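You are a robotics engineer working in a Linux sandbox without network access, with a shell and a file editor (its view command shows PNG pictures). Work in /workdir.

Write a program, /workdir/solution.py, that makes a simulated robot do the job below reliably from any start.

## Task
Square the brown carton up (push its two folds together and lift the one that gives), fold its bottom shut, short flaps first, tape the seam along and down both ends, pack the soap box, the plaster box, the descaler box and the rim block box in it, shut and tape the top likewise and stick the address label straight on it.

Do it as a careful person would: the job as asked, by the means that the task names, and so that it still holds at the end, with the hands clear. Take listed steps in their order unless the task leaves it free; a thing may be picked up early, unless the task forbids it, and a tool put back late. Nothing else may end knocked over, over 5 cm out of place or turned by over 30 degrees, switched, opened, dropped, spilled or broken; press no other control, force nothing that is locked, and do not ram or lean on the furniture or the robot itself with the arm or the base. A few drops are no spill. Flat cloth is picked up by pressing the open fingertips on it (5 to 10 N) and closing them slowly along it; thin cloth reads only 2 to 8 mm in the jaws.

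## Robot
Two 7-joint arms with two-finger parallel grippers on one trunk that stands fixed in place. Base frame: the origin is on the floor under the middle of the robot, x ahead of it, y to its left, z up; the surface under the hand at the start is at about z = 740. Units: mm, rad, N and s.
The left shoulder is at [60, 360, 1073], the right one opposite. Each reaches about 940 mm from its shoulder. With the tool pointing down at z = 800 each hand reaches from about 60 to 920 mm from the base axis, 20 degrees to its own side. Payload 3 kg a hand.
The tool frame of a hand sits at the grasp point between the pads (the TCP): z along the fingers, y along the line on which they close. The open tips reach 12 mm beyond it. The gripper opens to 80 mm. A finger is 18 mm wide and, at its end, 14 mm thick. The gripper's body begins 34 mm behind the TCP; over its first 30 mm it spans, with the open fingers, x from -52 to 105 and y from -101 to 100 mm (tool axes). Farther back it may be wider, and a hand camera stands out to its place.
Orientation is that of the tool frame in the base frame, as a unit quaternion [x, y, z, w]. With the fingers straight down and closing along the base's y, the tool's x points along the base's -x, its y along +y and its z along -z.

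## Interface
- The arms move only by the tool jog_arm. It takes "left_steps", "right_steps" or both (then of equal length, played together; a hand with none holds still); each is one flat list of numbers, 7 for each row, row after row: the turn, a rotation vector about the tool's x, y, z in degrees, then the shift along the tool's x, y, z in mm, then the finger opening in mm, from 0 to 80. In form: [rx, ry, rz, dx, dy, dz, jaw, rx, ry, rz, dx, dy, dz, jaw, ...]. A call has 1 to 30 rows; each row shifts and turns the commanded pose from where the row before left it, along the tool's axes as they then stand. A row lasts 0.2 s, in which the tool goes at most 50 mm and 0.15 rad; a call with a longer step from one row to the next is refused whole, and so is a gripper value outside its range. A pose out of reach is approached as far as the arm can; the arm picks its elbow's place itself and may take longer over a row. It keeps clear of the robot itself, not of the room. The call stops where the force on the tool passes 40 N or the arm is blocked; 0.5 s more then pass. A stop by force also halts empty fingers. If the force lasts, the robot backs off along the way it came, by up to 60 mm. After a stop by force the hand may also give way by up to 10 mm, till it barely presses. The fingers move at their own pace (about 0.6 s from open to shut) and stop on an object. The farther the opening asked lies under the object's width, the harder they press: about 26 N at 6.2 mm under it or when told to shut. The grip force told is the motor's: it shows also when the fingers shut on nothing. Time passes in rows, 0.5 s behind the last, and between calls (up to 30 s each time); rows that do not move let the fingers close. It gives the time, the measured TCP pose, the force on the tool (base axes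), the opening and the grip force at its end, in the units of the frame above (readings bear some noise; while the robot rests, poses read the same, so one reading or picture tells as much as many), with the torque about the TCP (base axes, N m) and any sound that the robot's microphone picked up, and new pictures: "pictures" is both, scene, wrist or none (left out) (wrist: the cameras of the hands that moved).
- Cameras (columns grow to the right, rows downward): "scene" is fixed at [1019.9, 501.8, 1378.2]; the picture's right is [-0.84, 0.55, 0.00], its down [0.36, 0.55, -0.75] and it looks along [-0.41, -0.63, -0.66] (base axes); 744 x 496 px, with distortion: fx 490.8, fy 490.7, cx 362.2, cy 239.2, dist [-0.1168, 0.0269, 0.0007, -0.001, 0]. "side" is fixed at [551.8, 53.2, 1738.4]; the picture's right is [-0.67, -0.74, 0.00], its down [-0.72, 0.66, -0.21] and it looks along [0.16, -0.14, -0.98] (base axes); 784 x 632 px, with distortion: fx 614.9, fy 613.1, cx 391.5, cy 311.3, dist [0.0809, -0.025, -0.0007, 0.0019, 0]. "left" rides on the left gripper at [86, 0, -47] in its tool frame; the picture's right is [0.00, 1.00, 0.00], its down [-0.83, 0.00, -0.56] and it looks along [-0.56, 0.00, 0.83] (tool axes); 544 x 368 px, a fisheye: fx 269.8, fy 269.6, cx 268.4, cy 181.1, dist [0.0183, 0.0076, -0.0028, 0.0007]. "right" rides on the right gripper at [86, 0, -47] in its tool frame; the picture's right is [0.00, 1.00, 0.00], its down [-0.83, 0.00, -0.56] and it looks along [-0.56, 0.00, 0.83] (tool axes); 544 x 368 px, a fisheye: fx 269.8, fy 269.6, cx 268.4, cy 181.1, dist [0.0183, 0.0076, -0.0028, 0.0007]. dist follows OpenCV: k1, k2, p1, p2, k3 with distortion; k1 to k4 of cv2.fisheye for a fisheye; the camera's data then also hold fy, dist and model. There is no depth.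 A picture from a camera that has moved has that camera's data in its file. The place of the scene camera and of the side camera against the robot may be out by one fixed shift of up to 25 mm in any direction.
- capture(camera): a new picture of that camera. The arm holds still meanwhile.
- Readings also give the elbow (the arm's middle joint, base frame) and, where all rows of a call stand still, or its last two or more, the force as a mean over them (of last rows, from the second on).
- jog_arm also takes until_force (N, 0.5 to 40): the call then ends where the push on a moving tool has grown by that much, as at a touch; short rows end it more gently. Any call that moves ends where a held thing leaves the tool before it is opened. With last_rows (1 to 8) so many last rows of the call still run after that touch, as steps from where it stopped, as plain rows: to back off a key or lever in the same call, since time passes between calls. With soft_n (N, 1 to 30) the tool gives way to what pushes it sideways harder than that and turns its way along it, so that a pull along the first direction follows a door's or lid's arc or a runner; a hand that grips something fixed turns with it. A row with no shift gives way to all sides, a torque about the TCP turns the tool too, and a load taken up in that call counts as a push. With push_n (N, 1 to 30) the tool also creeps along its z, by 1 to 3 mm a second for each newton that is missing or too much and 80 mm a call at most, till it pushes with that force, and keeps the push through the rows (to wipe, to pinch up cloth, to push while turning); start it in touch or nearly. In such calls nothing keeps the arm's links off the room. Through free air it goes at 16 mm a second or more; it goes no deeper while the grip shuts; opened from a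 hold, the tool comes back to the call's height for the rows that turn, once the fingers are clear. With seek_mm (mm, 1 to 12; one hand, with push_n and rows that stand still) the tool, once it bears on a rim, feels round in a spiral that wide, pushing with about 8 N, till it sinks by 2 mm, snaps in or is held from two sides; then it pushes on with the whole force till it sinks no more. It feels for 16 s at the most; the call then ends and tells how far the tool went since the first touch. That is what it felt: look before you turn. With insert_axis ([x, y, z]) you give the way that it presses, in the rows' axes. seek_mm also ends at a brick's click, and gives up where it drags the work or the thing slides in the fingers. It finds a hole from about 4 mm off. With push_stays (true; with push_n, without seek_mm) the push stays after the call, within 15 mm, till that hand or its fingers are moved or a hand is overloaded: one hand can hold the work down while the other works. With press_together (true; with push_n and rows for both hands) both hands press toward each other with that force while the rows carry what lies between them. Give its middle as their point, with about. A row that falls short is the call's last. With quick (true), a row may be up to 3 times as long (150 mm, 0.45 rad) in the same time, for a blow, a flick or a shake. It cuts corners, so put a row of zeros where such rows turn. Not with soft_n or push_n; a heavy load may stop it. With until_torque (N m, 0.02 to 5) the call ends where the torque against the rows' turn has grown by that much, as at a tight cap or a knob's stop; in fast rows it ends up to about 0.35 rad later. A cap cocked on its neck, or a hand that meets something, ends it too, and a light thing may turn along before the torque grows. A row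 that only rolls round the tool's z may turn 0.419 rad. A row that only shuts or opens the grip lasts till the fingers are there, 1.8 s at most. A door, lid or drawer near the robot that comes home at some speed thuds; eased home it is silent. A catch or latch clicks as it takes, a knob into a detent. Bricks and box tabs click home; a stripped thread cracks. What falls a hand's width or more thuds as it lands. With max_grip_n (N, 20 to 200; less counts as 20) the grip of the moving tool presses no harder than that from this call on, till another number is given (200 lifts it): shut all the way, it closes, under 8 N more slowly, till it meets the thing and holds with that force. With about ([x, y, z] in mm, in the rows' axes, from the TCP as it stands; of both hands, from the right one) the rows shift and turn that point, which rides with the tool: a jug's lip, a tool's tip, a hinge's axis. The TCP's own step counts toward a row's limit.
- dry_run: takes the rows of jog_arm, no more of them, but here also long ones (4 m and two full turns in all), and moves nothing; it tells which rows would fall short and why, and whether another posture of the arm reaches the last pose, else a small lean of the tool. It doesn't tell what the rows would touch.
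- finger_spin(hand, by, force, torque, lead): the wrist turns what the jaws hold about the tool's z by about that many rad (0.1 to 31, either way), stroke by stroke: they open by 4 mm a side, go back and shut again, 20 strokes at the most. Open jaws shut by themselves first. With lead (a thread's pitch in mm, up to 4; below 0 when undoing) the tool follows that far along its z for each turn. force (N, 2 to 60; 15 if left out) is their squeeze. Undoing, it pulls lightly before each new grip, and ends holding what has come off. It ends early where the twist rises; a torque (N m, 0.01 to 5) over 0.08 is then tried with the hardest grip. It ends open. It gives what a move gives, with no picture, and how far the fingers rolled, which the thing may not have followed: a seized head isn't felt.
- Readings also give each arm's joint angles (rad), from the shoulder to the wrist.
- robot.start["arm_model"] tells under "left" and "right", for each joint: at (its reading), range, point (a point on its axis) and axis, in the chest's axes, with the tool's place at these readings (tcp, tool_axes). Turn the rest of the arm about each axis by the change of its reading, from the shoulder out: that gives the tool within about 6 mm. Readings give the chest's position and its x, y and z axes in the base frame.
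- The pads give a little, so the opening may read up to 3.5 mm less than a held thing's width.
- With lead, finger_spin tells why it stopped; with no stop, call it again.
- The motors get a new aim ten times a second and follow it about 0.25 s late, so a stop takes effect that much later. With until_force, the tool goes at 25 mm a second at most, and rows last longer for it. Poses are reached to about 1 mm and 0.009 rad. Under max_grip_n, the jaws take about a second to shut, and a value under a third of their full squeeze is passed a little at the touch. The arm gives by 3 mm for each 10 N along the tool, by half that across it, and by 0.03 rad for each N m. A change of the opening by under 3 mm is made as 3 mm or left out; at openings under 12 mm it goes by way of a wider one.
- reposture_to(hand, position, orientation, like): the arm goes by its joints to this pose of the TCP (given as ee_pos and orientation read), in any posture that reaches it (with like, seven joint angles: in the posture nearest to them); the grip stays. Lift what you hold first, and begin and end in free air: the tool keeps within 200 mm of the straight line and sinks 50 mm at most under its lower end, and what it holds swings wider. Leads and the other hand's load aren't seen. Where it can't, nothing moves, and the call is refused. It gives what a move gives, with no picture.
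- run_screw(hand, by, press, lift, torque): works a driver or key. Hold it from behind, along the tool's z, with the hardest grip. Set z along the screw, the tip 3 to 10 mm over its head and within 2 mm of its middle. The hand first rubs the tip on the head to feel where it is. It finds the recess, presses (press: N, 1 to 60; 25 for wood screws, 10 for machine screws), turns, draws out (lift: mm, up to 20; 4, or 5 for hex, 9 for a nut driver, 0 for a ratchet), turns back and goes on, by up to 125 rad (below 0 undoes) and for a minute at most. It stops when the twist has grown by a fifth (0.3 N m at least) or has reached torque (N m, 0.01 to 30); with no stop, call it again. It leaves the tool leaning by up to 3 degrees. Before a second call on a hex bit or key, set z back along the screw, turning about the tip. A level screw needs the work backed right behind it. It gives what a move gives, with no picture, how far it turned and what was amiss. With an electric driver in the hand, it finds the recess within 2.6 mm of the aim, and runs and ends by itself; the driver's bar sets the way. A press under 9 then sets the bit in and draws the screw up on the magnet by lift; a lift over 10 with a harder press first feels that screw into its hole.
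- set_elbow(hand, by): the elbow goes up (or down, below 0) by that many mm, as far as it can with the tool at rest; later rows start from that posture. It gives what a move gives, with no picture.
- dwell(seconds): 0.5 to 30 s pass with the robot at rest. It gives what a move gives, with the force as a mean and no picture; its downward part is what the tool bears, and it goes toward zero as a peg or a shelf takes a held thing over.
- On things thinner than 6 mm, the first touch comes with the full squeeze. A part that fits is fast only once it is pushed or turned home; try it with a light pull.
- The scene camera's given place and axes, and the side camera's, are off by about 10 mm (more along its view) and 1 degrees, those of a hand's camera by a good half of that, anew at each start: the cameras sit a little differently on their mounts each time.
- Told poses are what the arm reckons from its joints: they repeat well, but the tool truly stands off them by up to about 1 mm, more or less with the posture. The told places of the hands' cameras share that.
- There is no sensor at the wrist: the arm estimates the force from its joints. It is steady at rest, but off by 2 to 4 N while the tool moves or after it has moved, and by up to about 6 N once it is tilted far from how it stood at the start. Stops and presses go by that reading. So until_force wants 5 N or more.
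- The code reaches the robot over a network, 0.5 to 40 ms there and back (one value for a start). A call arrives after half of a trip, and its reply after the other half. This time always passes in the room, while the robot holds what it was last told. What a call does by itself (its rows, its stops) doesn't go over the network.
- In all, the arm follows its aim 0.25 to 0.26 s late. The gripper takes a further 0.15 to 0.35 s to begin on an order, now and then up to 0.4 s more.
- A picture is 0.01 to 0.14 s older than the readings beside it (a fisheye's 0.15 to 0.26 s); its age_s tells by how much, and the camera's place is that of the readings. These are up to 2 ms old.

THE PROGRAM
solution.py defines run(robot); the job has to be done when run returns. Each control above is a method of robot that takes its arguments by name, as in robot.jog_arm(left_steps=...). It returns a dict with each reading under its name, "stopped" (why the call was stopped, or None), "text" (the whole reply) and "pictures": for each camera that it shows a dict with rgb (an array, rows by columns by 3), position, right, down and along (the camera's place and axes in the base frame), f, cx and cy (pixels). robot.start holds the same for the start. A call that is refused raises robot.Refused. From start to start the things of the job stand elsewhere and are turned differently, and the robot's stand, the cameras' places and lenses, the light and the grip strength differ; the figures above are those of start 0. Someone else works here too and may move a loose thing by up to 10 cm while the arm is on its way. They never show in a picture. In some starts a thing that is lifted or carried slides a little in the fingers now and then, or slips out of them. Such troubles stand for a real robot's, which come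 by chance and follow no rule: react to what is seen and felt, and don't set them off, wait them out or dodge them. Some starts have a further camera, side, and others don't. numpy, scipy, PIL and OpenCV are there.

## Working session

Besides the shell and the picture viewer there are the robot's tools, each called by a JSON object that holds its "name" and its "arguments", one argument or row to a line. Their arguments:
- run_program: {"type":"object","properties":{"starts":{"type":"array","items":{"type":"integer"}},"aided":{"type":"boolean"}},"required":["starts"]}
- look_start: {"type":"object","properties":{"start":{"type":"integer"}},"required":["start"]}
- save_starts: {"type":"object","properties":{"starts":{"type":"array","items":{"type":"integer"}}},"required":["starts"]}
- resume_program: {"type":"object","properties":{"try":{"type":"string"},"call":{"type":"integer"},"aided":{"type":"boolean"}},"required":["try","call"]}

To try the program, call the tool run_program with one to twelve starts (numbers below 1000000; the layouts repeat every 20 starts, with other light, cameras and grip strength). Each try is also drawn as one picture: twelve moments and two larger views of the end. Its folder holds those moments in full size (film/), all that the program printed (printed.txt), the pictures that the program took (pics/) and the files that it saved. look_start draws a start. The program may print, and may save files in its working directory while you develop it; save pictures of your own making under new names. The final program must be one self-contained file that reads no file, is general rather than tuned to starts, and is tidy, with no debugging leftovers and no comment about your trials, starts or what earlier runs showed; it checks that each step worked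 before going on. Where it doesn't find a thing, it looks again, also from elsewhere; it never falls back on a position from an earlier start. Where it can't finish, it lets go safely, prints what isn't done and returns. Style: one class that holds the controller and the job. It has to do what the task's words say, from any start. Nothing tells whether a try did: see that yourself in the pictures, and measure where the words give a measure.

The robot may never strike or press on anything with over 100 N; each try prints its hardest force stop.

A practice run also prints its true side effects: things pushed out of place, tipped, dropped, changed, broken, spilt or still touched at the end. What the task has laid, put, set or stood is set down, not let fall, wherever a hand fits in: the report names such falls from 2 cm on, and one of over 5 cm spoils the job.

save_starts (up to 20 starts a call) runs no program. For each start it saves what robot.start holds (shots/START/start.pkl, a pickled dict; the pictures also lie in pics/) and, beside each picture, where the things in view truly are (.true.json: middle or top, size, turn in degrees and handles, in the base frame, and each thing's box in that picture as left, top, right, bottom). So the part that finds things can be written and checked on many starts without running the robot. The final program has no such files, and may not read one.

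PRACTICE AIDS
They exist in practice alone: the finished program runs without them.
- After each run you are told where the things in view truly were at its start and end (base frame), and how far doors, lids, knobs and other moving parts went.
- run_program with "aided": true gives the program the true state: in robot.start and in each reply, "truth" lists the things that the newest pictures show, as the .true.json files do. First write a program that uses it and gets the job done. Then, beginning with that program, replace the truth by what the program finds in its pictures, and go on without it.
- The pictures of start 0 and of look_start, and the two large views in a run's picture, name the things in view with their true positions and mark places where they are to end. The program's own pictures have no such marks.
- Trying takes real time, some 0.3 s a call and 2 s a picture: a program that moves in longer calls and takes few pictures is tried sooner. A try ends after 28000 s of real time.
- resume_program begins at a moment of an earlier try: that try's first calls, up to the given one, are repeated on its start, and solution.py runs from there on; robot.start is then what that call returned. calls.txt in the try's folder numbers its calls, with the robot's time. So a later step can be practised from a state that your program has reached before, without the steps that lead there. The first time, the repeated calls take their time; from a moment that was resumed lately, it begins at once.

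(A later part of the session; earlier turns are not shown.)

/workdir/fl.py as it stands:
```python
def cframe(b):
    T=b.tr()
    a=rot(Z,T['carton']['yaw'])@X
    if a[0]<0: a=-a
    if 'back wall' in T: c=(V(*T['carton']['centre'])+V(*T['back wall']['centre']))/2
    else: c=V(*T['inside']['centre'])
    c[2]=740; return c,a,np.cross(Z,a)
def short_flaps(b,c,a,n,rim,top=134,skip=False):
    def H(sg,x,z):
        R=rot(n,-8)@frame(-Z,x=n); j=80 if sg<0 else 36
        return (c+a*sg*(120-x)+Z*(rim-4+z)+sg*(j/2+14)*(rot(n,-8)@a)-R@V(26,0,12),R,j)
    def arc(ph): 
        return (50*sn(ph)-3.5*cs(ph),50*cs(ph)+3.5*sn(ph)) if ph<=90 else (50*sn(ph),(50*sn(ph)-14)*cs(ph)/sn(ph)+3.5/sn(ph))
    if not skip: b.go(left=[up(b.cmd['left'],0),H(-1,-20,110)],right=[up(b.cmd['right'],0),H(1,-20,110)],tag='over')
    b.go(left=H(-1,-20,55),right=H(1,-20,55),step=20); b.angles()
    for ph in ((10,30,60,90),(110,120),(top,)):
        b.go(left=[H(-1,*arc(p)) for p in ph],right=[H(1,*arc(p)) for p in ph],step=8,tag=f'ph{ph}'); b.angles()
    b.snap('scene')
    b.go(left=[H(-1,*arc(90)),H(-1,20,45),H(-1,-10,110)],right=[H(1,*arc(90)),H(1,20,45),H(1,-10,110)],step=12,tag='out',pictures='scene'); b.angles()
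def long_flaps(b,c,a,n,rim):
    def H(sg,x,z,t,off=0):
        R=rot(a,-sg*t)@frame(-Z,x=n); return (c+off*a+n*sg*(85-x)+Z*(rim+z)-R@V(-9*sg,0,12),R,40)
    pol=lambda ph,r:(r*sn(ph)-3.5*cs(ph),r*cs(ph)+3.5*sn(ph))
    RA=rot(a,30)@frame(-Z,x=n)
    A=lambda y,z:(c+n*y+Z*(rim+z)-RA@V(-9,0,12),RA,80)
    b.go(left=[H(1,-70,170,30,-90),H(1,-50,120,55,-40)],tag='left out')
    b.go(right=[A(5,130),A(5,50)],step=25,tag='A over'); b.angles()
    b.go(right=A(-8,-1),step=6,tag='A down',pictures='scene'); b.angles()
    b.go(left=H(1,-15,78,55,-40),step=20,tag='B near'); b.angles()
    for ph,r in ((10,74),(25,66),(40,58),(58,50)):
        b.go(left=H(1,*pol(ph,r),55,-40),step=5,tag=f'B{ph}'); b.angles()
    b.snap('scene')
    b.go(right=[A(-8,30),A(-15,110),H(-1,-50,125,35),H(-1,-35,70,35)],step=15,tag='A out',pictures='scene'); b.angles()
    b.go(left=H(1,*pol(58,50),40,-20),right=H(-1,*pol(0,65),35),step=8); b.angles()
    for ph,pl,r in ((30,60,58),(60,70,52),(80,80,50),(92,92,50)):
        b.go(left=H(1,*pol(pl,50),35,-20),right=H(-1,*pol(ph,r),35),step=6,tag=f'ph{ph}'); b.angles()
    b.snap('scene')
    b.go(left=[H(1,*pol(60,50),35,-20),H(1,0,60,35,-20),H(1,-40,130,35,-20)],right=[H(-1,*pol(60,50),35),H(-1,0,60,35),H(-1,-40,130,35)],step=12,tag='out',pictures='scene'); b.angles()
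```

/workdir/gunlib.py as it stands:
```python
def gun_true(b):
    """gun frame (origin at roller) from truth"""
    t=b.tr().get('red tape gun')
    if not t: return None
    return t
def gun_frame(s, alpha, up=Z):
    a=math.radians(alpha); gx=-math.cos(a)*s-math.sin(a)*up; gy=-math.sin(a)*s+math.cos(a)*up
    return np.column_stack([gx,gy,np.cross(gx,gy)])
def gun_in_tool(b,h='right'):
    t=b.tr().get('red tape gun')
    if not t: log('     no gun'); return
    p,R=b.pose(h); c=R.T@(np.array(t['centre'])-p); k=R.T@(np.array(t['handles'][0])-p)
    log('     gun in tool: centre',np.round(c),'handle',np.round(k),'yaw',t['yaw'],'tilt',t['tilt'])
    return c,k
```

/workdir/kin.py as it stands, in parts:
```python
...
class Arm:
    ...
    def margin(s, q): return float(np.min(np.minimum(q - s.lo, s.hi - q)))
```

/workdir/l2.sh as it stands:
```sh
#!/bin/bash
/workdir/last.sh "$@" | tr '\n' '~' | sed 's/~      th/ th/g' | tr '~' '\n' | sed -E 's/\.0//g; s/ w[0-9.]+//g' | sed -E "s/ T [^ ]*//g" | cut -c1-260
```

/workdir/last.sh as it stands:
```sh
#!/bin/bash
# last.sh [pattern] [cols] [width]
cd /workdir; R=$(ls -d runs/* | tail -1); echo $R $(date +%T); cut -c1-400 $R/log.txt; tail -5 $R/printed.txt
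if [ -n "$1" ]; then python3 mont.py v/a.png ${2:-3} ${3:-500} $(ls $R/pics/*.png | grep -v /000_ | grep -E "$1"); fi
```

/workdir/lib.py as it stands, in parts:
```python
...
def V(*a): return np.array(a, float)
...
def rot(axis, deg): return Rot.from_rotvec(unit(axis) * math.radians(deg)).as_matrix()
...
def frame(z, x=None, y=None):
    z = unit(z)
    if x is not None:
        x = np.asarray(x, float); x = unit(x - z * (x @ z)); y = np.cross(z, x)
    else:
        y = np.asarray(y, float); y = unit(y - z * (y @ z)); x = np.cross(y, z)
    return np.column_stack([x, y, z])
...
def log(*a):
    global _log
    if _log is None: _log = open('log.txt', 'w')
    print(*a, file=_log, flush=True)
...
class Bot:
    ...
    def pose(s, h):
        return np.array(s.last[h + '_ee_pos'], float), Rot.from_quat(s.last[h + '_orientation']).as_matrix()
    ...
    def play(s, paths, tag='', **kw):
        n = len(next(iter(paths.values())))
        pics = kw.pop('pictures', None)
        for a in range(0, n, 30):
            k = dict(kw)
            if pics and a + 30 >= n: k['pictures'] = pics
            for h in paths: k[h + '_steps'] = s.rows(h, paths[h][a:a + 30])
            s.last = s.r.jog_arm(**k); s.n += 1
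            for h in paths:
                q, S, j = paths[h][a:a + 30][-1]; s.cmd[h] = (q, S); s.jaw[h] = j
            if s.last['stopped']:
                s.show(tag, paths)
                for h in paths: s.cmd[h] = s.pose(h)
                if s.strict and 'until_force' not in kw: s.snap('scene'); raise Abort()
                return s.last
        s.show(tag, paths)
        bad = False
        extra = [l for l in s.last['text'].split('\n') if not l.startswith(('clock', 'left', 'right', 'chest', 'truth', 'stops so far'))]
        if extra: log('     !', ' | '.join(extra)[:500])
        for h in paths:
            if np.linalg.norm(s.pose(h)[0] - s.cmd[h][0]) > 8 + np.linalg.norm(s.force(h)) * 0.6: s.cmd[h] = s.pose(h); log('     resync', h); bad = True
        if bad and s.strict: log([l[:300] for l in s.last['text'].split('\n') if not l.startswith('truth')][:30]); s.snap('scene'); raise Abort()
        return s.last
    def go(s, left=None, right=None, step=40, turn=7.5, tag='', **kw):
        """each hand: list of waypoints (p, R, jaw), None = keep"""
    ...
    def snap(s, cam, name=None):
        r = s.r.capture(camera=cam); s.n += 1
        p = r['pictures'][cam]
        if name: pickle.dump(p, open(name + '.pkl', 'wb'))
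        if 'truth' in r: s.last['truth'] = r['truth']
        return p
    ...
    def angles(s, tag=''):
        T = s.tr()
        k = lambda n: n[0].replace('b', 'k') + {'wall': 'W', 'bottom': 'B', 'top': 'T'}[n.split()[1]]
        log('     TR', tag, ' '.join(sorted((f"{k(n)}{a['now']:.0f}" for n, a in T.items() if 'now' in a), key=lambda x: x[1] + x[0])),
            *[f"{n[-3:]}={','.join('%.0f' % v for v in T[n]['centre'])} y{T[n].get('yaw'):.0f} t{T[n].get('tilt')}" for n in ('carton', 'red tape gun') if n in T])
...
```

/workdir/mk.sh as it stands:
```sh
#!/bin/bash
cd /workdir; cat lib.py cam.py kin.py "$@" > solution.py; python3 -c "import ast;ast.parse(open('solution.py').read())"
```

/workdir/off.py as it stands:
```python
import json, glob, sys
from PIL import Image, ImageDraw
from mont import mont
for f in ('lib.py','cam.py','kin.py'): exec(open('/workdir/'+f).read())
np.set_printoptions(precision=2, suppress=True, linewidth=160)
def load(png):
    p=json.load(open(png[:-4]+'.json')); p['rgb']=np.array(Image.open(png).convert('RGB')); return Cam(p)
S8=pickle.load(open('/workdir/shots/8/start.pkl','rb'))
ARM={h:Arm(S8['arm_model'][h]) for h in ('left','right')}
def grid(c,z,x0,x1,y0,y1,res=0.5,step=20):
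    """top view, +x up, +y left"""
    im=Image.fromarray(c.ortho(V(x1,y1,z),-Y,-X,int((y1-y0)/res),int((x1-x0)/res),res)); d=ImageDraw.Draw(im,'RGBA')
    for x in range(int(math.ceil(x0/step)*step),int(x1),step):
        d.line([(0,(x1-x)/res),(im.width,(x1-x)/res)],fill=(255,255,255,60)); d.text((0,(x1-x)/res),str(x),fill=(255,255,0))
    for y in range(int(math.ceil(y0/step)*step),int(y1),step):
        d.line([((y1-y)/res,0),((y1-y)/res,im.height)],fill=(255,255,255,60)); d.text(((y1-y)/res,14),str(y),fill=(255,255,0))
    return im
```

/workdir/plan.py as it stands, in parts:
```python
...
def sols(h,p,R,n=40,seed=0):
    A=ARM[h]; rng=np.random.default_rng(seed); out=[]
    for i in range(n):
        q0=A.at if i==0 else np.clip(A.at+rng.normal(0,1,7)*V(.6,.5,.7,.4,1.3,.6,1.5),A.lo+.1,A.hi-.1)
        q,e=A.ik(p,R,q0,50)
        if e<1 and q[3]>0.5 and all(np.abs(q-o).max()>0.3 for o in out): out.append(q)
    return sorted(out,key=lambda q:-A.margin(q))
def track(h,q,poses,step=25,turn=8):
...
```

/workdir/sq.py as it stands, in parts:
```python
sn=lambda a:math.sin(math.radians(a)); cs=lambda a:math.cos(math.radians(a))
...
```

```bash
cd /workdir; sed -i "s/if not l.startswith(('clock', 'left', 'right', 'chest', 'truth', 'stops so far'))/if not l.startswith(('clock', 'left_', 'right_', 'left joints', 'right joints', 'chest', 'truth', 'stops so far'))/; s/log(\[l\[:300\] for l in s.last\['text'\].split('\\\\n') if not l.startswith('truth')\]\[:30\]); //" lib.py; grep -n "if bad and" lib.py
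cat > t.py <<'E'
from plan import *
c=V(691,-177,740); a=rot(Z,-19)@X; n=np.cross(Z,a)
for h in ('left','right'): print(h,ARM[h].lo,ARM[h].hi)
def path(h,q,poses):
    Q,e=track(h,q,poses); return Q[-1],round(e,1)
for rim in (186,105):
  for h,sg in (('right',-1),('left',1)):
    for t in (20,30,40):
        R=rot(a,-sg*t)@frame(-Z,x=-sg*n); p=c+Z*(rim+14)
        S=sols(h,p,R,30)
        print(rim,h,t,[ (np.round(q,1).tolist(),round(ARM[h].margin(q),2)) for q in S[:2]])
E
python3 t.py
```

```text
81:        if bad and s.strict: s.snap('scene'); raise Abort()
left [-2.86 -1.73 -2.86  0.1  -2.86 -0.58 -3.65] [2.86 1.73 2.86 3.04 2.86 3.12 2.08]
right [-2.86 -1.73 -2.86  0.1  -2.86 -0.58 -3.65] [2.86 1.73 2.86 3.04 2.86 3.12 2.08]
186 right 20 [([-1.9, -0.8, 2.0, 1.8, 1.3, 1.1, 1.4], 0.66), ([0.8, 0.5, -0.7, 1.9, 0.8, 0.8, 1.6], 0.5)]
186 right 30 [([-2.0, -0.7, 2.1, 1.9, 1.3, 1.0, 1.3], 0.77), ([0.8, 0.5, -0.6, 1.9, 1.1, 0.8, 1.4], 0.7)]
186 right 40 [([0.7, 0.5, -0.6, 2.0, 1.3, 0.9, 1.2], 0.89), ([0.4, 0.4, -0.3, 2.0, 1.2, 0.8, 1.2], 0.85)]
186 left 20 []
186 left 30 [([0.9, 1.2, -0.8, 0.7, 1.3, 1.4, 1.5], 0.5), ([0.8, 1.1, -0.4, 0.7, 0.9, 1.3, 1.6], 0.49)]
186 left 40 [([0.7, 1.1, -0.4, 0.8, 1.1, 1.2, 1.5], 0.62), ([0.5, 1.1, 0.2, 0.9, 0.6, 1.1, 1.6], 0.51)]
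105 right 20 [([-2.0, -0.9, 2.1, 1.8, 1.4, 1.1, 1.3], 0.75), ([0.5, 0.6, -0.3, 1.9, 0.8, 0.6, 1.5], 0.53)]
105 right 30 [([0.8, 0.6, -0.6, 1.9, 1.3, 0.8, 1.2], 0.85), ([0.5, 0.6, -0.3, 1.9, 1.1, 0.7, 1.3], 0.79)]
105 right 40 [([0.7, 0.7, -0.6, 1.9, 1.5, 0.9, 1.0], 1.05), ([0.4, 0.6, -0.3, 1.9, 1.3, 0.7, 1.1], 1.02)]
105 left 20 [([0.6, 1.3, 0.1, 0.6, 0.3, 1.2, 1.8], 0.3), ([0.5, 1.3, 0.6, 0.6, -0.2, 1.2, 1.9], 0.19)]
105 left 30 [([0.8, 1.2, -0.4, 0.7, 1.0, 1.2, 1.5], 0.48), ([0.5, 1.2, 0.2, 0.8, 0.4, 1.1, 1.6], 0.43)]
105 left 40 [([0.5, 1.2, 0.2, 0.8, 0.6, 1.0, 1.5], 0.53), ([0.7, 1.2, -0.4, 0.8, 1.1, 1.2, 1.4], 0.5)]
```

```bash
cd /workdir; python3 - <<'E'
s=open('fl.py').read()
s=s.replace("R=rot(n,-8)@frame(-Z,x=n); j=80 if sg<0 else 36","R=rot(n,-8)@frame(-Z,x=-sg*n); j=80 if sg<0 else 50")
s=s.replace("    b.go(left=[H(1,-70,170,30,-90),H(1,-50,120,55,-40)],tag='left out')","    b.go(left=[H(1,-70,170,30,-90),H(1,-50,120,55,-40)],tag='left out')\n    b.go(right=[(c-n*40+Z*(rim+190),rot(a,15)@frame(-Z,x=-a),80),A(5,170)],tag='roll')")
s=s.replace("R=rot(a,-sg*t)@frame(-Z,x=n); return (c+off*a+n*sg*(85-x)+Z*(rim+z)-R@V(-9*sg,0,12),R,40)","R=rot(a,-sg*t)@frame(-Z,x=n); return (c+off*a+n*sg*(85-x)+Z*(rim+z)-R@V(-9*sg,0,12),R,40)")
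s=s.replace("H(-1,-50,125,35),H(-1,-35,70,35)]","H(-1,-60,125,50),H(-1,-35,70,50)]").replace("H(-1,*pol(0,65),35)","H(-1,*pol(0,65),50)").replace("H(-1,*pol(ph,r),35)","H(-1,*pol(ph,r),55)").replace("[H(-1,*pol(60,50),35),H(-1,0,60,35),H(-1,-40,130,35)]","[H(-1,*pol(60,50),55),H(-1,0,60,55),H(-1,-40,130,50)]")
open('fl.py','w').write(s)
E
cat > e10.py <<'E'
def main(robot):
    b = Bot(robot); b.snap('side')
    c,a,n=cframe(b); log(c,a)
    b.go(left=(c+n*180+Z*340-a*60,rot(a,-40)@frame(-Z,x=n-a)),right=(c-n*180+Z*340+a*60,rot(a,40)@frame(-Z,x=-a)))
    b.verbose=True
    short_flaps(b,c,a,n,186)
    b.snap('side'); c,a,n=cframe(b); log(c,a); b.angles()
    long_flaps(b,c,a,n,186)
    b.snap('side'); b.angles()
E
./mk.sh sq.py fl.py e10.py
```

```text
(no output)
```

{"name": "resume_program", "arguments": {
  "try": "026_start8",
  "call": 32,
  "aided": true
}}

```text
start 8: the program ran to its end; ended at 67 s after 4 calls; force stops 0; side effects: none; picture: runs/028_start8/film.png
truly, at the start (base frame, mm): brown carton middle [760.0, -165.0, 742.0], turned -90.0 degrees; soap box middle [770.0, 40.0, 755.0], turned -87.0 degrees; brown carton inside top [715.0, -165.0, 828.0], turned -90.0 degrees; plaster box middle [770.0, 165.0, 753.0], turned -94.0 degrees; descaler box middle [675.0, 40.0, 757.0], turned -92.0 degrees; rim block box middle [675.0, 165.0, 756.0], turned -85.0 degrees; address label middle [895.0, 70.0, 815.0], turned -90.0 degrees; brown carton back bottom flap middle [666.0, -335.0, 752.0], turned to 0.0 degrees (shut 90.0, open 0.0); brown carton right bottom flap middle [670.0, -370.0, 745.0], turned to -0.0 degrees (shut 90.0, open 0.0); brown carton back wall middle [760.0, -335.0, 752.0], turned to 178.0 degrees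 (shut 90.0, open 0.0); brown carton front bottom flap middle [666.0, -165.0, 742.0], turned to 0.0 degrees (shut 90.0, open 0.0); brown carton right wall middle [760.0, -370.0, 745.0], turned to 2.0 degrees (shut 90.0, open 0.0); brown carton left bottom flap middle [670.0, -130.0, 749.0], turned to 0.0 degrees (shut 90.0, open 0.0); brown carton left wall middle [760.0, -130.0, 749.0], turned to 2.0 degrees (shut 90.0, open 0.0); label feeder middle [921.0, 70.0, 777.0], turned -90.0 degrees; brown carton back top flap middle [854.0, -335.0, 752.0], turned to 0.0 degrees (shut 90.0, open 0.0)
truly, at the end (base frame, mm): brown carton middle [727.0, -98.0, 876.0], turned 161.0 degrees; soap box middle [770.0, 40.0, 755.0], turned -87.0 degrees; brown carton inside top [699.0, -180.0, 921.0], turned 161.0 degrees; plaster box middle [770.0, 165.0, 753.0], turned -94.0 degrees; descaler box middle [675.0, 40.0, 757.0], turned -92.0 degrees; rim block box middle [675.0, 165.0, 756.0], turned -85.0 degrees; address label middle [895.0, 70.0, 815.0], turned -90.0 degrees; brown carton left bottom flap middle [807.0, -217.0, 966.0], turned to 0.0 degrees (shut 90.0, open 0.0); brown carton right bottom flap middle [576.0, -137.0, 966.0], turned to 0.0 degrees (shut 90.0, open 0.0); brown carton right wall middle [576.0, -138.0, 876.0], turned to 84.7 degrees (shut 90.0, open 0.0); brown carton left wall middle [807.0, -217.0, 876.0], turned to 84.7 degrees (shut 90.0, open 0.0); brown carton front bottom flap middle [727.0, -98.0, 970.0], turned to 0.1 degrees (shut 90.0, open 0.0); brown carton back bottom flap middle [656.0, -256.0, 970.0], turned to 0.0 degrees (shut 90.0, open 0.0); brown carton back wall middle [656.0, -256.0, 876.0], turned to 95.3 degrees (shut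 90.0, open 0.0); brown carton right top flap middle [577.0, -138.0, 787.0], turned to 1.3 degrees (shut 90.0, open 0.0); brown carton left top flap middle [807.0, -217.0, 787.0], turned to 0.0 degrees (shut 90.0, open 0.0)
truly, parts that move: brown carton back bottom flap turns from 90 (shut) to 0 (open) degrees: 0 at the start, 0 to 0 on the way, 0 at the end; brown carton right bottom flap turns from 90 (shut) to 0 (open) degrees: -0 at the start, -0 to -0 on the way, 0 at the end; brown carton back wall turns from 90 (shut) to 0 (open) degrees: 178 at the start, 53.4 to 178 on the way, 95.3 at the end; brown carton front bottom flap turns from 90 (shut) to 0 (open) degrees: 0 at the start, 0 to 0.1 on the way, 0.1 at the end; brown carton right wall turns from 90 (shut) to 0 (open) degrees: 2 at the start, 2 to 126.6 on the way, 84.7 at the end; brown carton left bottom flap turns from 90 (shut) to 0 (open) degrees: 0 at the start, 0 to 0 on the way, 0 at the end; brown carton left wall turns from 90 (shut) to 0 (open) degrees: 2 at the start, 2 to 126.6 on the way, 84.7 at the end; brown carton back top flap turns from 90 (shut) to 0 (open) degrees: 0 at the start, -1.4 to 0 on the way, -0.7 at the end
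```

```bash
cd /workdir; ./l2.sh 'scene' 3 500 | sed -E 's/ [flkr]T-?[0-9]+//g; s/ [kr]W[0-9]+//g'
```

```text
runs/028_start8 23:33:49
[ 691.5 -177.   740. ] [ 0.94551858 -0.32556815 -0.        ]
[2] 64s  | l 693,13,1080 F 1,3.8,-2.5 | r 690,-367,1081 F 0.4,0.2,-0.7
[3] 67s over | l 498,-139,1037 F -0.5,0.7,1.3 q 0.3,0.4,0.7,1.8,-0.4,1,-0.8 | r 854,-222,1052 err -13,-12,3/7 F 0.5,-0.5,0.6 q 0.1,1.1,0.5,0.5,-0.4,1.5,-0.9
     ! right hand out of reach, approached as far as the arm can: row 15 (row 15: the arm is stretched; short by 18 mm and 0.122 rad)
     resync right
ABORT
```

```bash
cd /workdir; python3 - <<'E'
s=open('fl.py').read()
s=s.replace("R=rot(n,-8)@frame(-Z,x=-sg*n); j=80 if sg<0 else 50","R=rot(n,-14)@frame(-Z,x=-sg*n); j=80 if sg<0 else 50").replace("(rot(n,-8)@a)","(rot(n,-14)@a)").replace("H(1,-20,110)","H(1,-14,100)").replace("H(1,-20,55)","H(1,-14,55)").replace("H(1,-10,110)","H(1,0,100)")
open('fl.py','w').write(s)
E
./mk.sh sq.py fl.py e10.py
```

```text
(no output)
```

{"name": "resume_program", "arguments": {
  "try": "026_start8",
  "call": 32,
  "aided": true
}}

```text
start 8: the program ran to its end; ended at 105 s after 24 calls; force stops 1, the hardest at 42 N; side effects: supplies back bottom is still touched; supplies front bottom is still touched; picture: runs/029_start8/film.png
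truly, at the start (base frame, mm): brown carton middle [760.0, -165.0, 742.0], turned -90.0 degrees; soap box middle [770.0, 40.0, 755.0], turned -87.0 degrees; brown carton inside top [715.0, -165.0, 828.0], turned -90.0 degrees; plaster box middle [770.0, 165.0, 753.0], turned -94.0 degrees; descaler box middle [675.0, 40.0, 757.0], turned -92.0 degrees; rim block box middle [675.0, 165.0, 756.0], turned -85.0 degrees; address label middle [895.0, 70.0, 815.0], turned -90.0 degrees; brown carton back bottom flap middle [666.0, -335.0, 752.0], turned to 0.0 degrees (shut 90.0, open 0.0); brown carton right bottom flap middle [670.0, -370.0, 745.0], turned to -0.0 degrees (shut 90.0, open 0.0); brown carton back wall middle [760.0, -335.0, 752.0], turned to 178.0 degrees (shut 90.0, open 0.0); brown carton front bottom flap middle [666.0, -165.0, 742.0], turned to 0.0 degrees (shut 90.0, open 0.0); brown carton right wall middle [760.0, -370.0, 745.0], turned to 2.0 degrees (shut 90.0, open 0.0); brown carton left bottom flap middle [670.0, -130.0, 749.0], turned to 0.0 degrees (shut 90.0, open 0.0); brown carton left wall middle [760.0, -130.0, 749.0], turned to 2.0 degrees (shut 90.0, open 0.0); label feeder middle [921.0, 70.0, 777.0], turned -90.0 degrees; brown carton back top flap middle [854.0, -335.0, 752.0], turned to 0.0 degrees (shut 90.0, open 0.0)
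truly, at the end (base frame, mm): brown carton middle [732.0, -136.0, 873.0], turned 162.0 degrees; soap box middle [770.0, 40.0, 755.0], turned -87.0 degrees; brown carton inside top [708.0, -207.0, 935.0], turned 162.0 degrees; plaster box middle [770.0, 165.0, 753.0], turned -94.0 degrees; descaler box middle [675.0, 40.0, 757.0], turned -92.0 degrees; rim block box middle [675.0, 165.0, 756.0], turned -85.0 degrees; address label middle [895.0, 70.0, 815.0], turned -90.0 degrees; brown carton back bottom flap middle [684.0, -273.0, 1001.0], turned to 4.5 degrees (shut 90.0, open 0.0); brown carton front bottom flap middle [737.0, -118.0, 965.0], turned to 3.1 degrees (shut 90.0, open 0.0); brown carton back wall middle [677.0, -296.0, 911.0], turned to 90.7 degrees (shut 90.0, open 0.0); brown carton right bottom flap middle [631.0, -177.0, 954.0], turned to 66.9 degrees (shut 90.0, open 0.0); brown carton left bottom flap middle [792.0, -228.0, 962.0], turned to 53.9 degrees (shut 90.0, open 0.0); brown carton right wall middle [588.0, -178.0, 892.0], turned to 89.3 degrees (shut 90.0, open 0.0); brown carton back top flap middle [670.0, -316.0, 819.0], turned to -0.6 degrees (shut 90.0, open 0.0); brown carton front top flap middle [725.0, -157.0, 782.0], turned to 2.8 degrees (shut 90.0, open 0.0); brown carton left wall middle [820.0, -254.0, 892.0], turned to 89.3 degrees (shut 90.0, open 0.0)
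truly, parts that move: brown carton back bottom flap turns from 90 (shut) to 0 (open) degrees: 0 at the start, 0 to 4.7 on the way, 4.5 at the end; brown carton right bottom flap turns from 90 (shut) to 0 (open) degrees: -0 at the start, -0 to 130.4 on the way, 66.9 at the end; brown carton back wall turns from 90 (shut) to 0 (open) degrees: 178 at the start, 90.1 to 178 on the way, 90.7 at the end; brown carton front bottom flap turns from 90 (shut) to 0 (open) degrees: 0 at the start, -0.1 to 8.7 on the way, 3.1 at the end; brown carton right wall turns from 90 (shut) to 0 (open) degrees: 2 at the start, 2 to 89.9 on the way, 89.3 at the end; brown carton left bottom flap turns from 90 (shut) to 0 (open) degrees: 0 at the start, 0 to 105.2 on the way, 53.9 at the end; brown carton left wall turns from 90 (shut) to 0 (open) degrees: 2 at the start, 2 to 89.9 on the way, 89.3 at the end; brown carton back top flap turns from 90 (shut) to 0 (open) degrees: 0 at the start, -2.2 to 3.1 on the way, -0.6 at the end
```

```bash
cd /workdir; ./l2.sh 'scene' 3 500 | sed -E 's/ [flkr]T-?[0-9]+//g; s/ [kr]W[0-9]+//g'
```

```text
runs/029_start8 23:35:34
[ 691.5 -177.   740. ] [ 0.94551858 -0.32556815 -0.        ]
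[2] 63s  | l 694,13,1080 F 1.3,4.2,-2.8 | r 690,-367,1081 F 0.6,0.4,0.2
[3] 67s over | l 498,-138,1031 F 0.2,1.7,-0.1 q 0.3,0.3,0.7,1.9,-0.5,0.8,-0.7 | r 859,-208,1043 F 0.2,-0.4,0.5 q -0,0.9,0.5,0.9,-0.5,1.2,-0.8
[4] 68s  | l 498,-139,977 F -2.4,2.4,-0.9 q 0.3,0.4,0.6,1.9,-0.5,0.7,-0.7 | r 860,-208,1001 err 1,-0,3/0 F 1.2,-1.4,5.3 q -0,0.9,0.5,1,-0.6,1.1,-0.8
     TR  fB0 kB0 lB6 rB0 lW85 ton=727,-98,876 y161 t90
[5] 72s ph(10, 30, 60, 90) | l 564,-161,928 err -0,-1,4/1 F -4.5,4.3,5.7 q 0.4,0.7,0.5,1.6,-0.6,0.8,-0.7 | r 801,-187,955 err 2,-1,8/0 F 0.9,-1.8,5.9 q -0.4,0.9,1,1.4,-1,1.1,-0.5
     ! right hand out of reach, approached as far as the arm can: row 15 (row 15: the arm would meet the other arm; short by 3 mm and 0 rad)
     TR  fB0 kB0 lB80 rB89 lW90 ton=721,-94,876 y161 t90
[6] 74s ph(110, 120) | l 560,-160,911 err 2,-1,3/1 F 3.5,0.1,3.6 q 0.4,0.7,0.5,1.7,-0.6,0.7,-0.7 | r 806,-187,938 err 0,1,8/0 F -3.7,1.1,3.7 q -0.4,1,1,1.4,-1.1,1.1,-0.5
     TR  fB0 kB0 lB100 rB116 lW90 ton=722,-94,876 y162 t90
[7] 74s ph(134,) | l 553,-158,906 err 1,-1,2/1 F 5.3,-2.3,1.9 q 0.4,0.7,0.5,1.7,-0.7,0.7,-0.7 | r 813,-190,936 err 0,2,9/0 F -6.6,1.8,5.9 q -0.4,1,1,1.3,-1.1,1.1,-0.5
     TR  fB0 kB0 lB105 rB130 lW88 ton=723,-94,876 y162 t90
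[9] 78s out | l 508,-141,1030 F -1,2.3,-1.3 q 0.3,0.4,0.6,1.8,-0.5,0.9,-0.8 | r 848,-203,1049 err 1,-0,6/0 F 0.1,0.4,0.8 q -0.3,1,1,1,-0.9,1.3,-0.7
     TR  fB0 kB0 lB54 rB84 lW88 ton=721,-95,876 y161 t90
[ 690. -176.  740.] [ 0.94551858 -0.32556815 -0.        ]
     TR  fB0 kB0 lB54 rB84 lW88 ton=721,-95,876 y161 t90
[11] 80s left out | l 701,-22,1046 F 1.1,3.3,-1.9 q -0.3,0.9,0.9,1.4,0.3,1.1,-1.7
[12] 86s roll | r 693,-170,1117 err 1,-0,6/0 F -0.2,-0.4,1.2 q -0.7,0.3,1,1.8,0.2,0.9,2
[13] 88s A over | r 694,-170,997 err 2,-1,6/0 F -0.2,0.5,1.3 q -0.5,0.4,0.8,2,0.2,0.6,1.9
     TR  fB0 kB0 lB54 rB84 lW88 ton=721,-95,876 y161 t90
[14] 90s A down | r 689,-182,947 err 1,-0,8/0 F 0.6,2.2,3.6 q -0.5,0.5,0.7,2,0.3,0.5,1.8
     TR  fB-0 kB-0 lB85 rB84 lW88 ton=735,-110,876 y160 t90
[15] 92s B near | l 690,-54,1004 F 1.7,4.1,-2.8 q -0.2,0.9,0.9,1.4,0.3,1,-1.7
     TR  fB-0 kB-0 lB85 rB85 lW88 ton=735,-111,876 y160 t90
[16] 93s B10 | l 682,-77,999 F 0.7,4.3,-3.7 q -0.2,0.9,0.9,1.4,0.3,1,-1.7
     TR  fB2 kB-0 lB85 rB84 lW88 ton=734,-111,876 y160 t90
[17] 94s B25 | l 678,-91,988 F 1.8,6.9,-2.3 q -0.1,1,0.9,1.4,0.3,0.9,-1.7
     TR  fB7 kB-0 lB85 rB84 lW88 ton=727,-116,876 y164 t90
[18] 96s B40 | l 674,-100,976 err 1,1,4/1 F 2.7,7.4,3 q -0.1,1,0.9,1.4,0.3,0.9,-1.7
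     TR  fB9 kB-0 lB85 rB84 lW88 ton=722,-123,876 y166 t90
[19] 97s B58 | l 673,-106,958 err 1,1,3/1 F 2.3,7.6,0.8 q -0.1,1,0.9,1.4,0.3,0.9,-1.7
     TR  fB5 kB-0 lB85 rB84 lW88 ton=718,-133,876 y168 t90
[21] 102s A out | r 648,-308,1014 err 1,-5,17/1 F -3.2,-5.4,28.3 q -1,0.3,0.9,2.1,0.9,0.9,1.2
     TR  fB3 kB5 lB54 rB67 lW89 ton=715,-132,876 y168 t90
[22] 104s  | l 700,-98,958 err 10,15,-1/1 F 6.6,25.8,-6.9 q 0.1,1,0.7,1.2,0.1,1,-1.5 | r 658,-289,1001 err 1,-15,9/0 F -7.9,-25.7,8.3 q -0.9,0.3,0.9,2.1,0.9,0.8,1.2
     TR  fB3 kB5 lB54 rB67 lW89 ton=730,-140,874 y162 t78
[23] 105s ph30 STOP:stopped in row 4 (left hand): the force on the tool passed i | l 703,-93,957 err 13,22,-2/2 F 1.7,5.1,-2.2 q 0.1,1,0.7,1.2,0.1,1,-1.5 | r 662,-286,996 err -4,-40,19/3 F -1.5,-2.7,1.5 q -0.9,0.3,0.9,2.1,1,0.8,1.1
ABORT
```

```bash
cd /workdir; python3 - <<'E'
s=open('lib.py').read()
s=s.replace("        for h in paths:\n            if np.linalg.norm(s.pose(h)[0] - s.cmd[h][0]) > 8","        for h in paths:\n            if h + ' hand out of reach' in s.last['text'] or np.linalg.norm(s.pose(h)[0] - s.cmd[h][0]) > 8")
open('lib.py','w').write(s)
s=open('fl.py').read()
s=s.replace("rot(n,-14)","rot(n,-12)").replace("j=80 if sg<0 else 50","j=80 if sg<0 else 66").replace("(50*sn(ph)-3.5*cs(ph),50*cs(ph)+3.5*sn(ph)) if ph<=90 else (50*sn(ph),(50*sn(ph)-14)*cs(ph)/sn(ph)+3.5/sn(ph))","(46*sn(ph)-3.5*cs(ph),50*cs(ph)+3.5*sn(ph)) if ph<=90 else (46*sn(ph),(46*sn(ph)-14)*cs(ph)/sn(ph)+3.5/sn(ph)-(ph-90)*.08)")
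s=s.replace("b.go(right=[A(5,130),A(5,50)]","b.go(right=[A(5,130),A(-3,60)]").replace("A(-8,-1)","A(-6,-8)")
open('fl.py','w').write(s)
E
./mk.sh sq.py fl.py e10.py
```

```text
(no output)
```

{"name": "resume_program", "arguments": {
  "try": "026_start8",
  "call": 32,
  "aided": true
}}

```text
start 8: the program ran to its end; ended at 105 s after 24 calls; force stops 1, the hardest at 43 N; side effects: supplies back bottom is still touched; supplies front bottom is still touched; picture: runs/030_start8/film.png
truly, at the start (base frame, mm): brown carton middle [760.0, -165.0, 742.0], turned -90.0 degrees; soap box middle [770.0, 40.0, 755.0], turned -87.0 degrees; brown carton inside top [715.0, -165.0, 828.0], turned -90.0 degrees; plaster box middle [770.0, 165.0, 753.0], turned -94.0 degrees; descaler box middle [675.0, 40.0, 757.0], turned -92.0 degrees; rim block box middle [675.0, 165.0, 756.0], turned -85.0 degrees; address label middle [895.0, 70.0, 815.0], turned -90.0 degrees; brown carton back bottom flap middle [666.0, -335.0, 752.0], turned to 0.0 degrees (shut 90.0, open 0.0); brown carton right bottom flap middle [670.0, -370.0, 745.0], turned to -0.0 degrees (shut 90.0, open 0.0); brown carton back wall middle [760.0, -335.0, 752.0], turned to 178.0 degrees (shut 90.0, open 0.0); brown carton front bottom flap middle [666.0, -165.0, 742.0], turned to 0.0 degrees (shut 90.0, open 0.0); brown carton right wall middle [760.0, -370.0, 745.0], turned to 2.0 degrees (shut 90.0, open 0.0); brown carton left bottom flap middle [670.0, -130.0, 749.0], turned to 0.0 degrees (shut 90.0, open 0.0); brown carton left wall middle [760.0, -130.0, 749.0], turned to 2.0 degrees (shut 90.0, open 0.0); label feeder middle [921.0, 70.0, 777.0], turned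 -90.0 degrees; brown carton back top flap middle [854.0, -335.0, 752.0], turned to 0.0 degrees (shut 90.0, open 0.0)
truly, at the end (base frame, mm): brown carton middle [719.0, -120.0, 876.0], turned 162.0 degrees; soap box middle [770.0, 40.0, 755.0], turned -87.0 degrees; brown carton inside top [693.0, -198.0, 929.0], turned 162.0 degrees; plaster box middle [770.0, 165.0, 753.0], turned -94.0 degrees; descaler box middle [675.0, 40.0, 757.0], turned -92.0 degrees; rim block box middle [675.0, 165.0, 756.0], turned -85.0 degrees; address label middle [895.0, 70.0, 815.0], turned -90.0 degrees; brown carton back bottom flap middle [669.0, -272.0, 985.0], turned to 5.6 degrees (shut 90.0, open 0.0); brown carton front bottom flap middle [720.0, -116.0, 969.0], turned to 5.8 degrees (shut 90.0, open 0.0); brown carton back wall middle [664.0, -284.0, 893.0], turned to 90.1 degrees (shut 90.0, open 0.0); brown carton right bottom flap middle [616.0, -170.0, 948.0], turned to 66.6 degrees (shut 90.0, open 0.0); brown carton left bottom flap middle [772.0, -222.0, 948.0], turned to 66.4 degrees (shut 90.0, open 0.0); brown carton right wall middle [576.0, -164.0, 884.0], turned to 89.9 degrees (shut 90.0, open 0.0); brown carton front top flap middle [715.0, -131.0, 782.0], turned to 2.4 degrees (shut 90.0, open 0.0); brown carton left wall middle [807.0, -241.0, 884.0], turned to 89.9 degrees (shut 90.0, open 0.0); brown carton back top flap middle [661.0, -293.0, 799.0], turned to -0.6 degrees (shut 90.0, open 0.0)
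truly, parts that move: brown carton back bottom flap turns from 90 (shut) to 0 (open) degrees: 0 at the start, -1.7 to 6 on the way, 5.6 at the end; brown carton right bottom flap turns from 90 (shut) to 0 (open) degrees: -0 at the start, -0 to 129.9 on the way, 66.6 at the end; brown carton back wall turns from 90 (shut) to 0 (open) degrees: 178 at the start, 90.1 to 178 on the way, 90.1 at the end; brown carton front bottom flap turns from 90 (shut) to 0 (open) degrees: 0 at the start, -0.9 to 21.1 on the way, 5.8 at the end; brown carton right wall turns from 90 (shut) to 0 (open) degrees: 2 at the start, 2 to 89.9 on the way, 89.9 at the end; brown carton left bottom flap turns from 90 (shut) to 0 (open) degrees: 0 at the start, 0 to 116.1 on the way, 66.4 at the end; brown carton left wall turns from 90 (shut) to 0 (open) degrees: 2 at the start, 2 to 89.9 on the way, 89.9 at the end; brown carton back top flap turns from 90 (shut) to 0 (open) degrees: 0 at the start, -0.8 to 6.8 on the way, -0.6 at the end
```

```bash
cd /workdir; ./l2.sh 'scene' 3 500 | sed -E 's/ [flkr]T-?[0-9]+//g; s/ [kr]W[0-9]+//g; s/ q [^ ]*//g'
```

```text
runs/030_start8 23:37:34
[ 691.5 -177.   740. ] [ 0.94551858 -0.32556815 -0.        ]
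[2] 63s  | l 693,13,1080 F 1.4,3.6,-2.9 | r 689,-367,1080 F 0.8,0.2,-0.3
[3] 67s over | l 498,-138,1033 F 0.6,1.8,0.5 | r 868,-210,1044 F 0.1,-0.2,1.1
[4] 68s  | l 498,-138,979 F -2.6,1.8,-0.7 | r 868,-211,1001 err -0,-1,2/0 F 1.8,-0.9,5
     TR  fB0 kB0 lB6 rB0 lW85 ton=727,-98,876 y161 t90
[5] 72s ph(10, 30, 60, 90) | l 561,-160,931 err 0,-0,5/1 F -0.2,2.2,7.1 | r 811,-190,950 err -0,0,3/0 F 0.2,-0.1,5.2
     TR  fB0 kB0 lB85 rB86 lW89 ton=717,-95,876 y162 t90
[6] 73s ph(110, 120) | l 556,-158,913 err 1,-1,4/1 F 3.5,-0.2,5 | r 815,-191,933 err -2,2,3/0 F -5.3,0.6,6.6
     TR  fB0 kB0 lB110 rB116 lW89 ton=718,-95,876 y162 t90
[7] 74s ph(134,) | l 550,-155,909 err 2,0,3/1 F 5,-1.3,2 | r 821,-192,931 err -2,2,4/0 F -9.1,1.2,8.1
     TR  fB0 kB0 lB116 rB130 lW88 ton=722,-95,876 y162 t90
[9] 77s out | l 508,-141,1033 F -1.2,2,-1.2 | r 854,-206,1043 F -0.8,0.3,0.9
     TR  fB0 kB0 lB60 rB68 lW88 ton=723,-97,876 y161 t90
[ 691.5 -178.   740. ] [ 0.94551858 -0.32556815 -0.        ]
     TR  fB0 kB0 lB60 rB68 lW88 ton=723,-97,876 y161 t90
[11] 80s left out | l 703,-23,1046 F 1.4,3.3,-2.6
[12] 86s roll | r 694,-172,1111 F -0.2,0,0.3
[13] 87s A over | r 691,-180,1001 F 0.6,0.7,1.4
     TR  fB0 kB0 lB60 rB68 lW88 ton=723,-97,876 y161 t90
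[14] 90s A down | r 691,-182,938 err 1,0,5/1 F 1.3,0.6,10.4
     TR  fB-1 kB-2 lB91 rB92 lW88 ton=735,-104,876 y161 t90
[15] 91s B near | l 691,-56,1004 F 1.3,5.7,-1.3
     TR  fB-1 kB-2 lB91 rB92 lW88 ton=735,-104,876 y161 t90
[16] 93s B10 | l 683,-79,1000 F 1.2,5.9,-4.2
     TR  fB7 kB-1 lB91 rB92 lW88 ton=734,-104,876 y161 t90
[17] 94s B25 | l 679,-92,990 err 1,2,3/0 F 2.6,10.9,-2
     TR  fB17 kB0 lB91 rB92 lW88 ton=733,-108,876 y161 t90
[18] 96s B40 | l 677,-100,975 err 2,3,3/0 F 4.4,9.2,1.2
     TR  fB21 kB4 lB92 rB93 lW88 ton=728,-115,876 y162 t90
[19] 97s B58 | l 674,-106,957 err 1,2,2/0 F 1.9,9.6,-1
     TR  fB14 kB1 lB93 rB95 lW88 ton=717,-127,876 y168 t90
[21] 102s A out | r 647,-307,998 err -0,-1,1/1 F -2.2,-3.8,1.1
     TR  fB6 kB6 lB66 rB67 lW90 ton=715,-132,876 y167 t90
[22] 104s  | l 701,-100,960 err 9,15,1/1 F 9.1,27.1,-0.2 | r 657,-291,994 err -1,-15,3/1 F -8,-25.8,6.5
     TR  fB6 kB6 lB66 rB66 lW90 ton=717,-126,876 y162 t85
[23] 105s ph30 STOP:stopped in row 4 (left hand): the force on the tool passed i | l 706,-95,961 err 15,22,2/2 F 2.8,5.5,-1.3 | r 662,-287,989 err -6,-39,12/3 F 0.1,-1.3,1
ABORT
```

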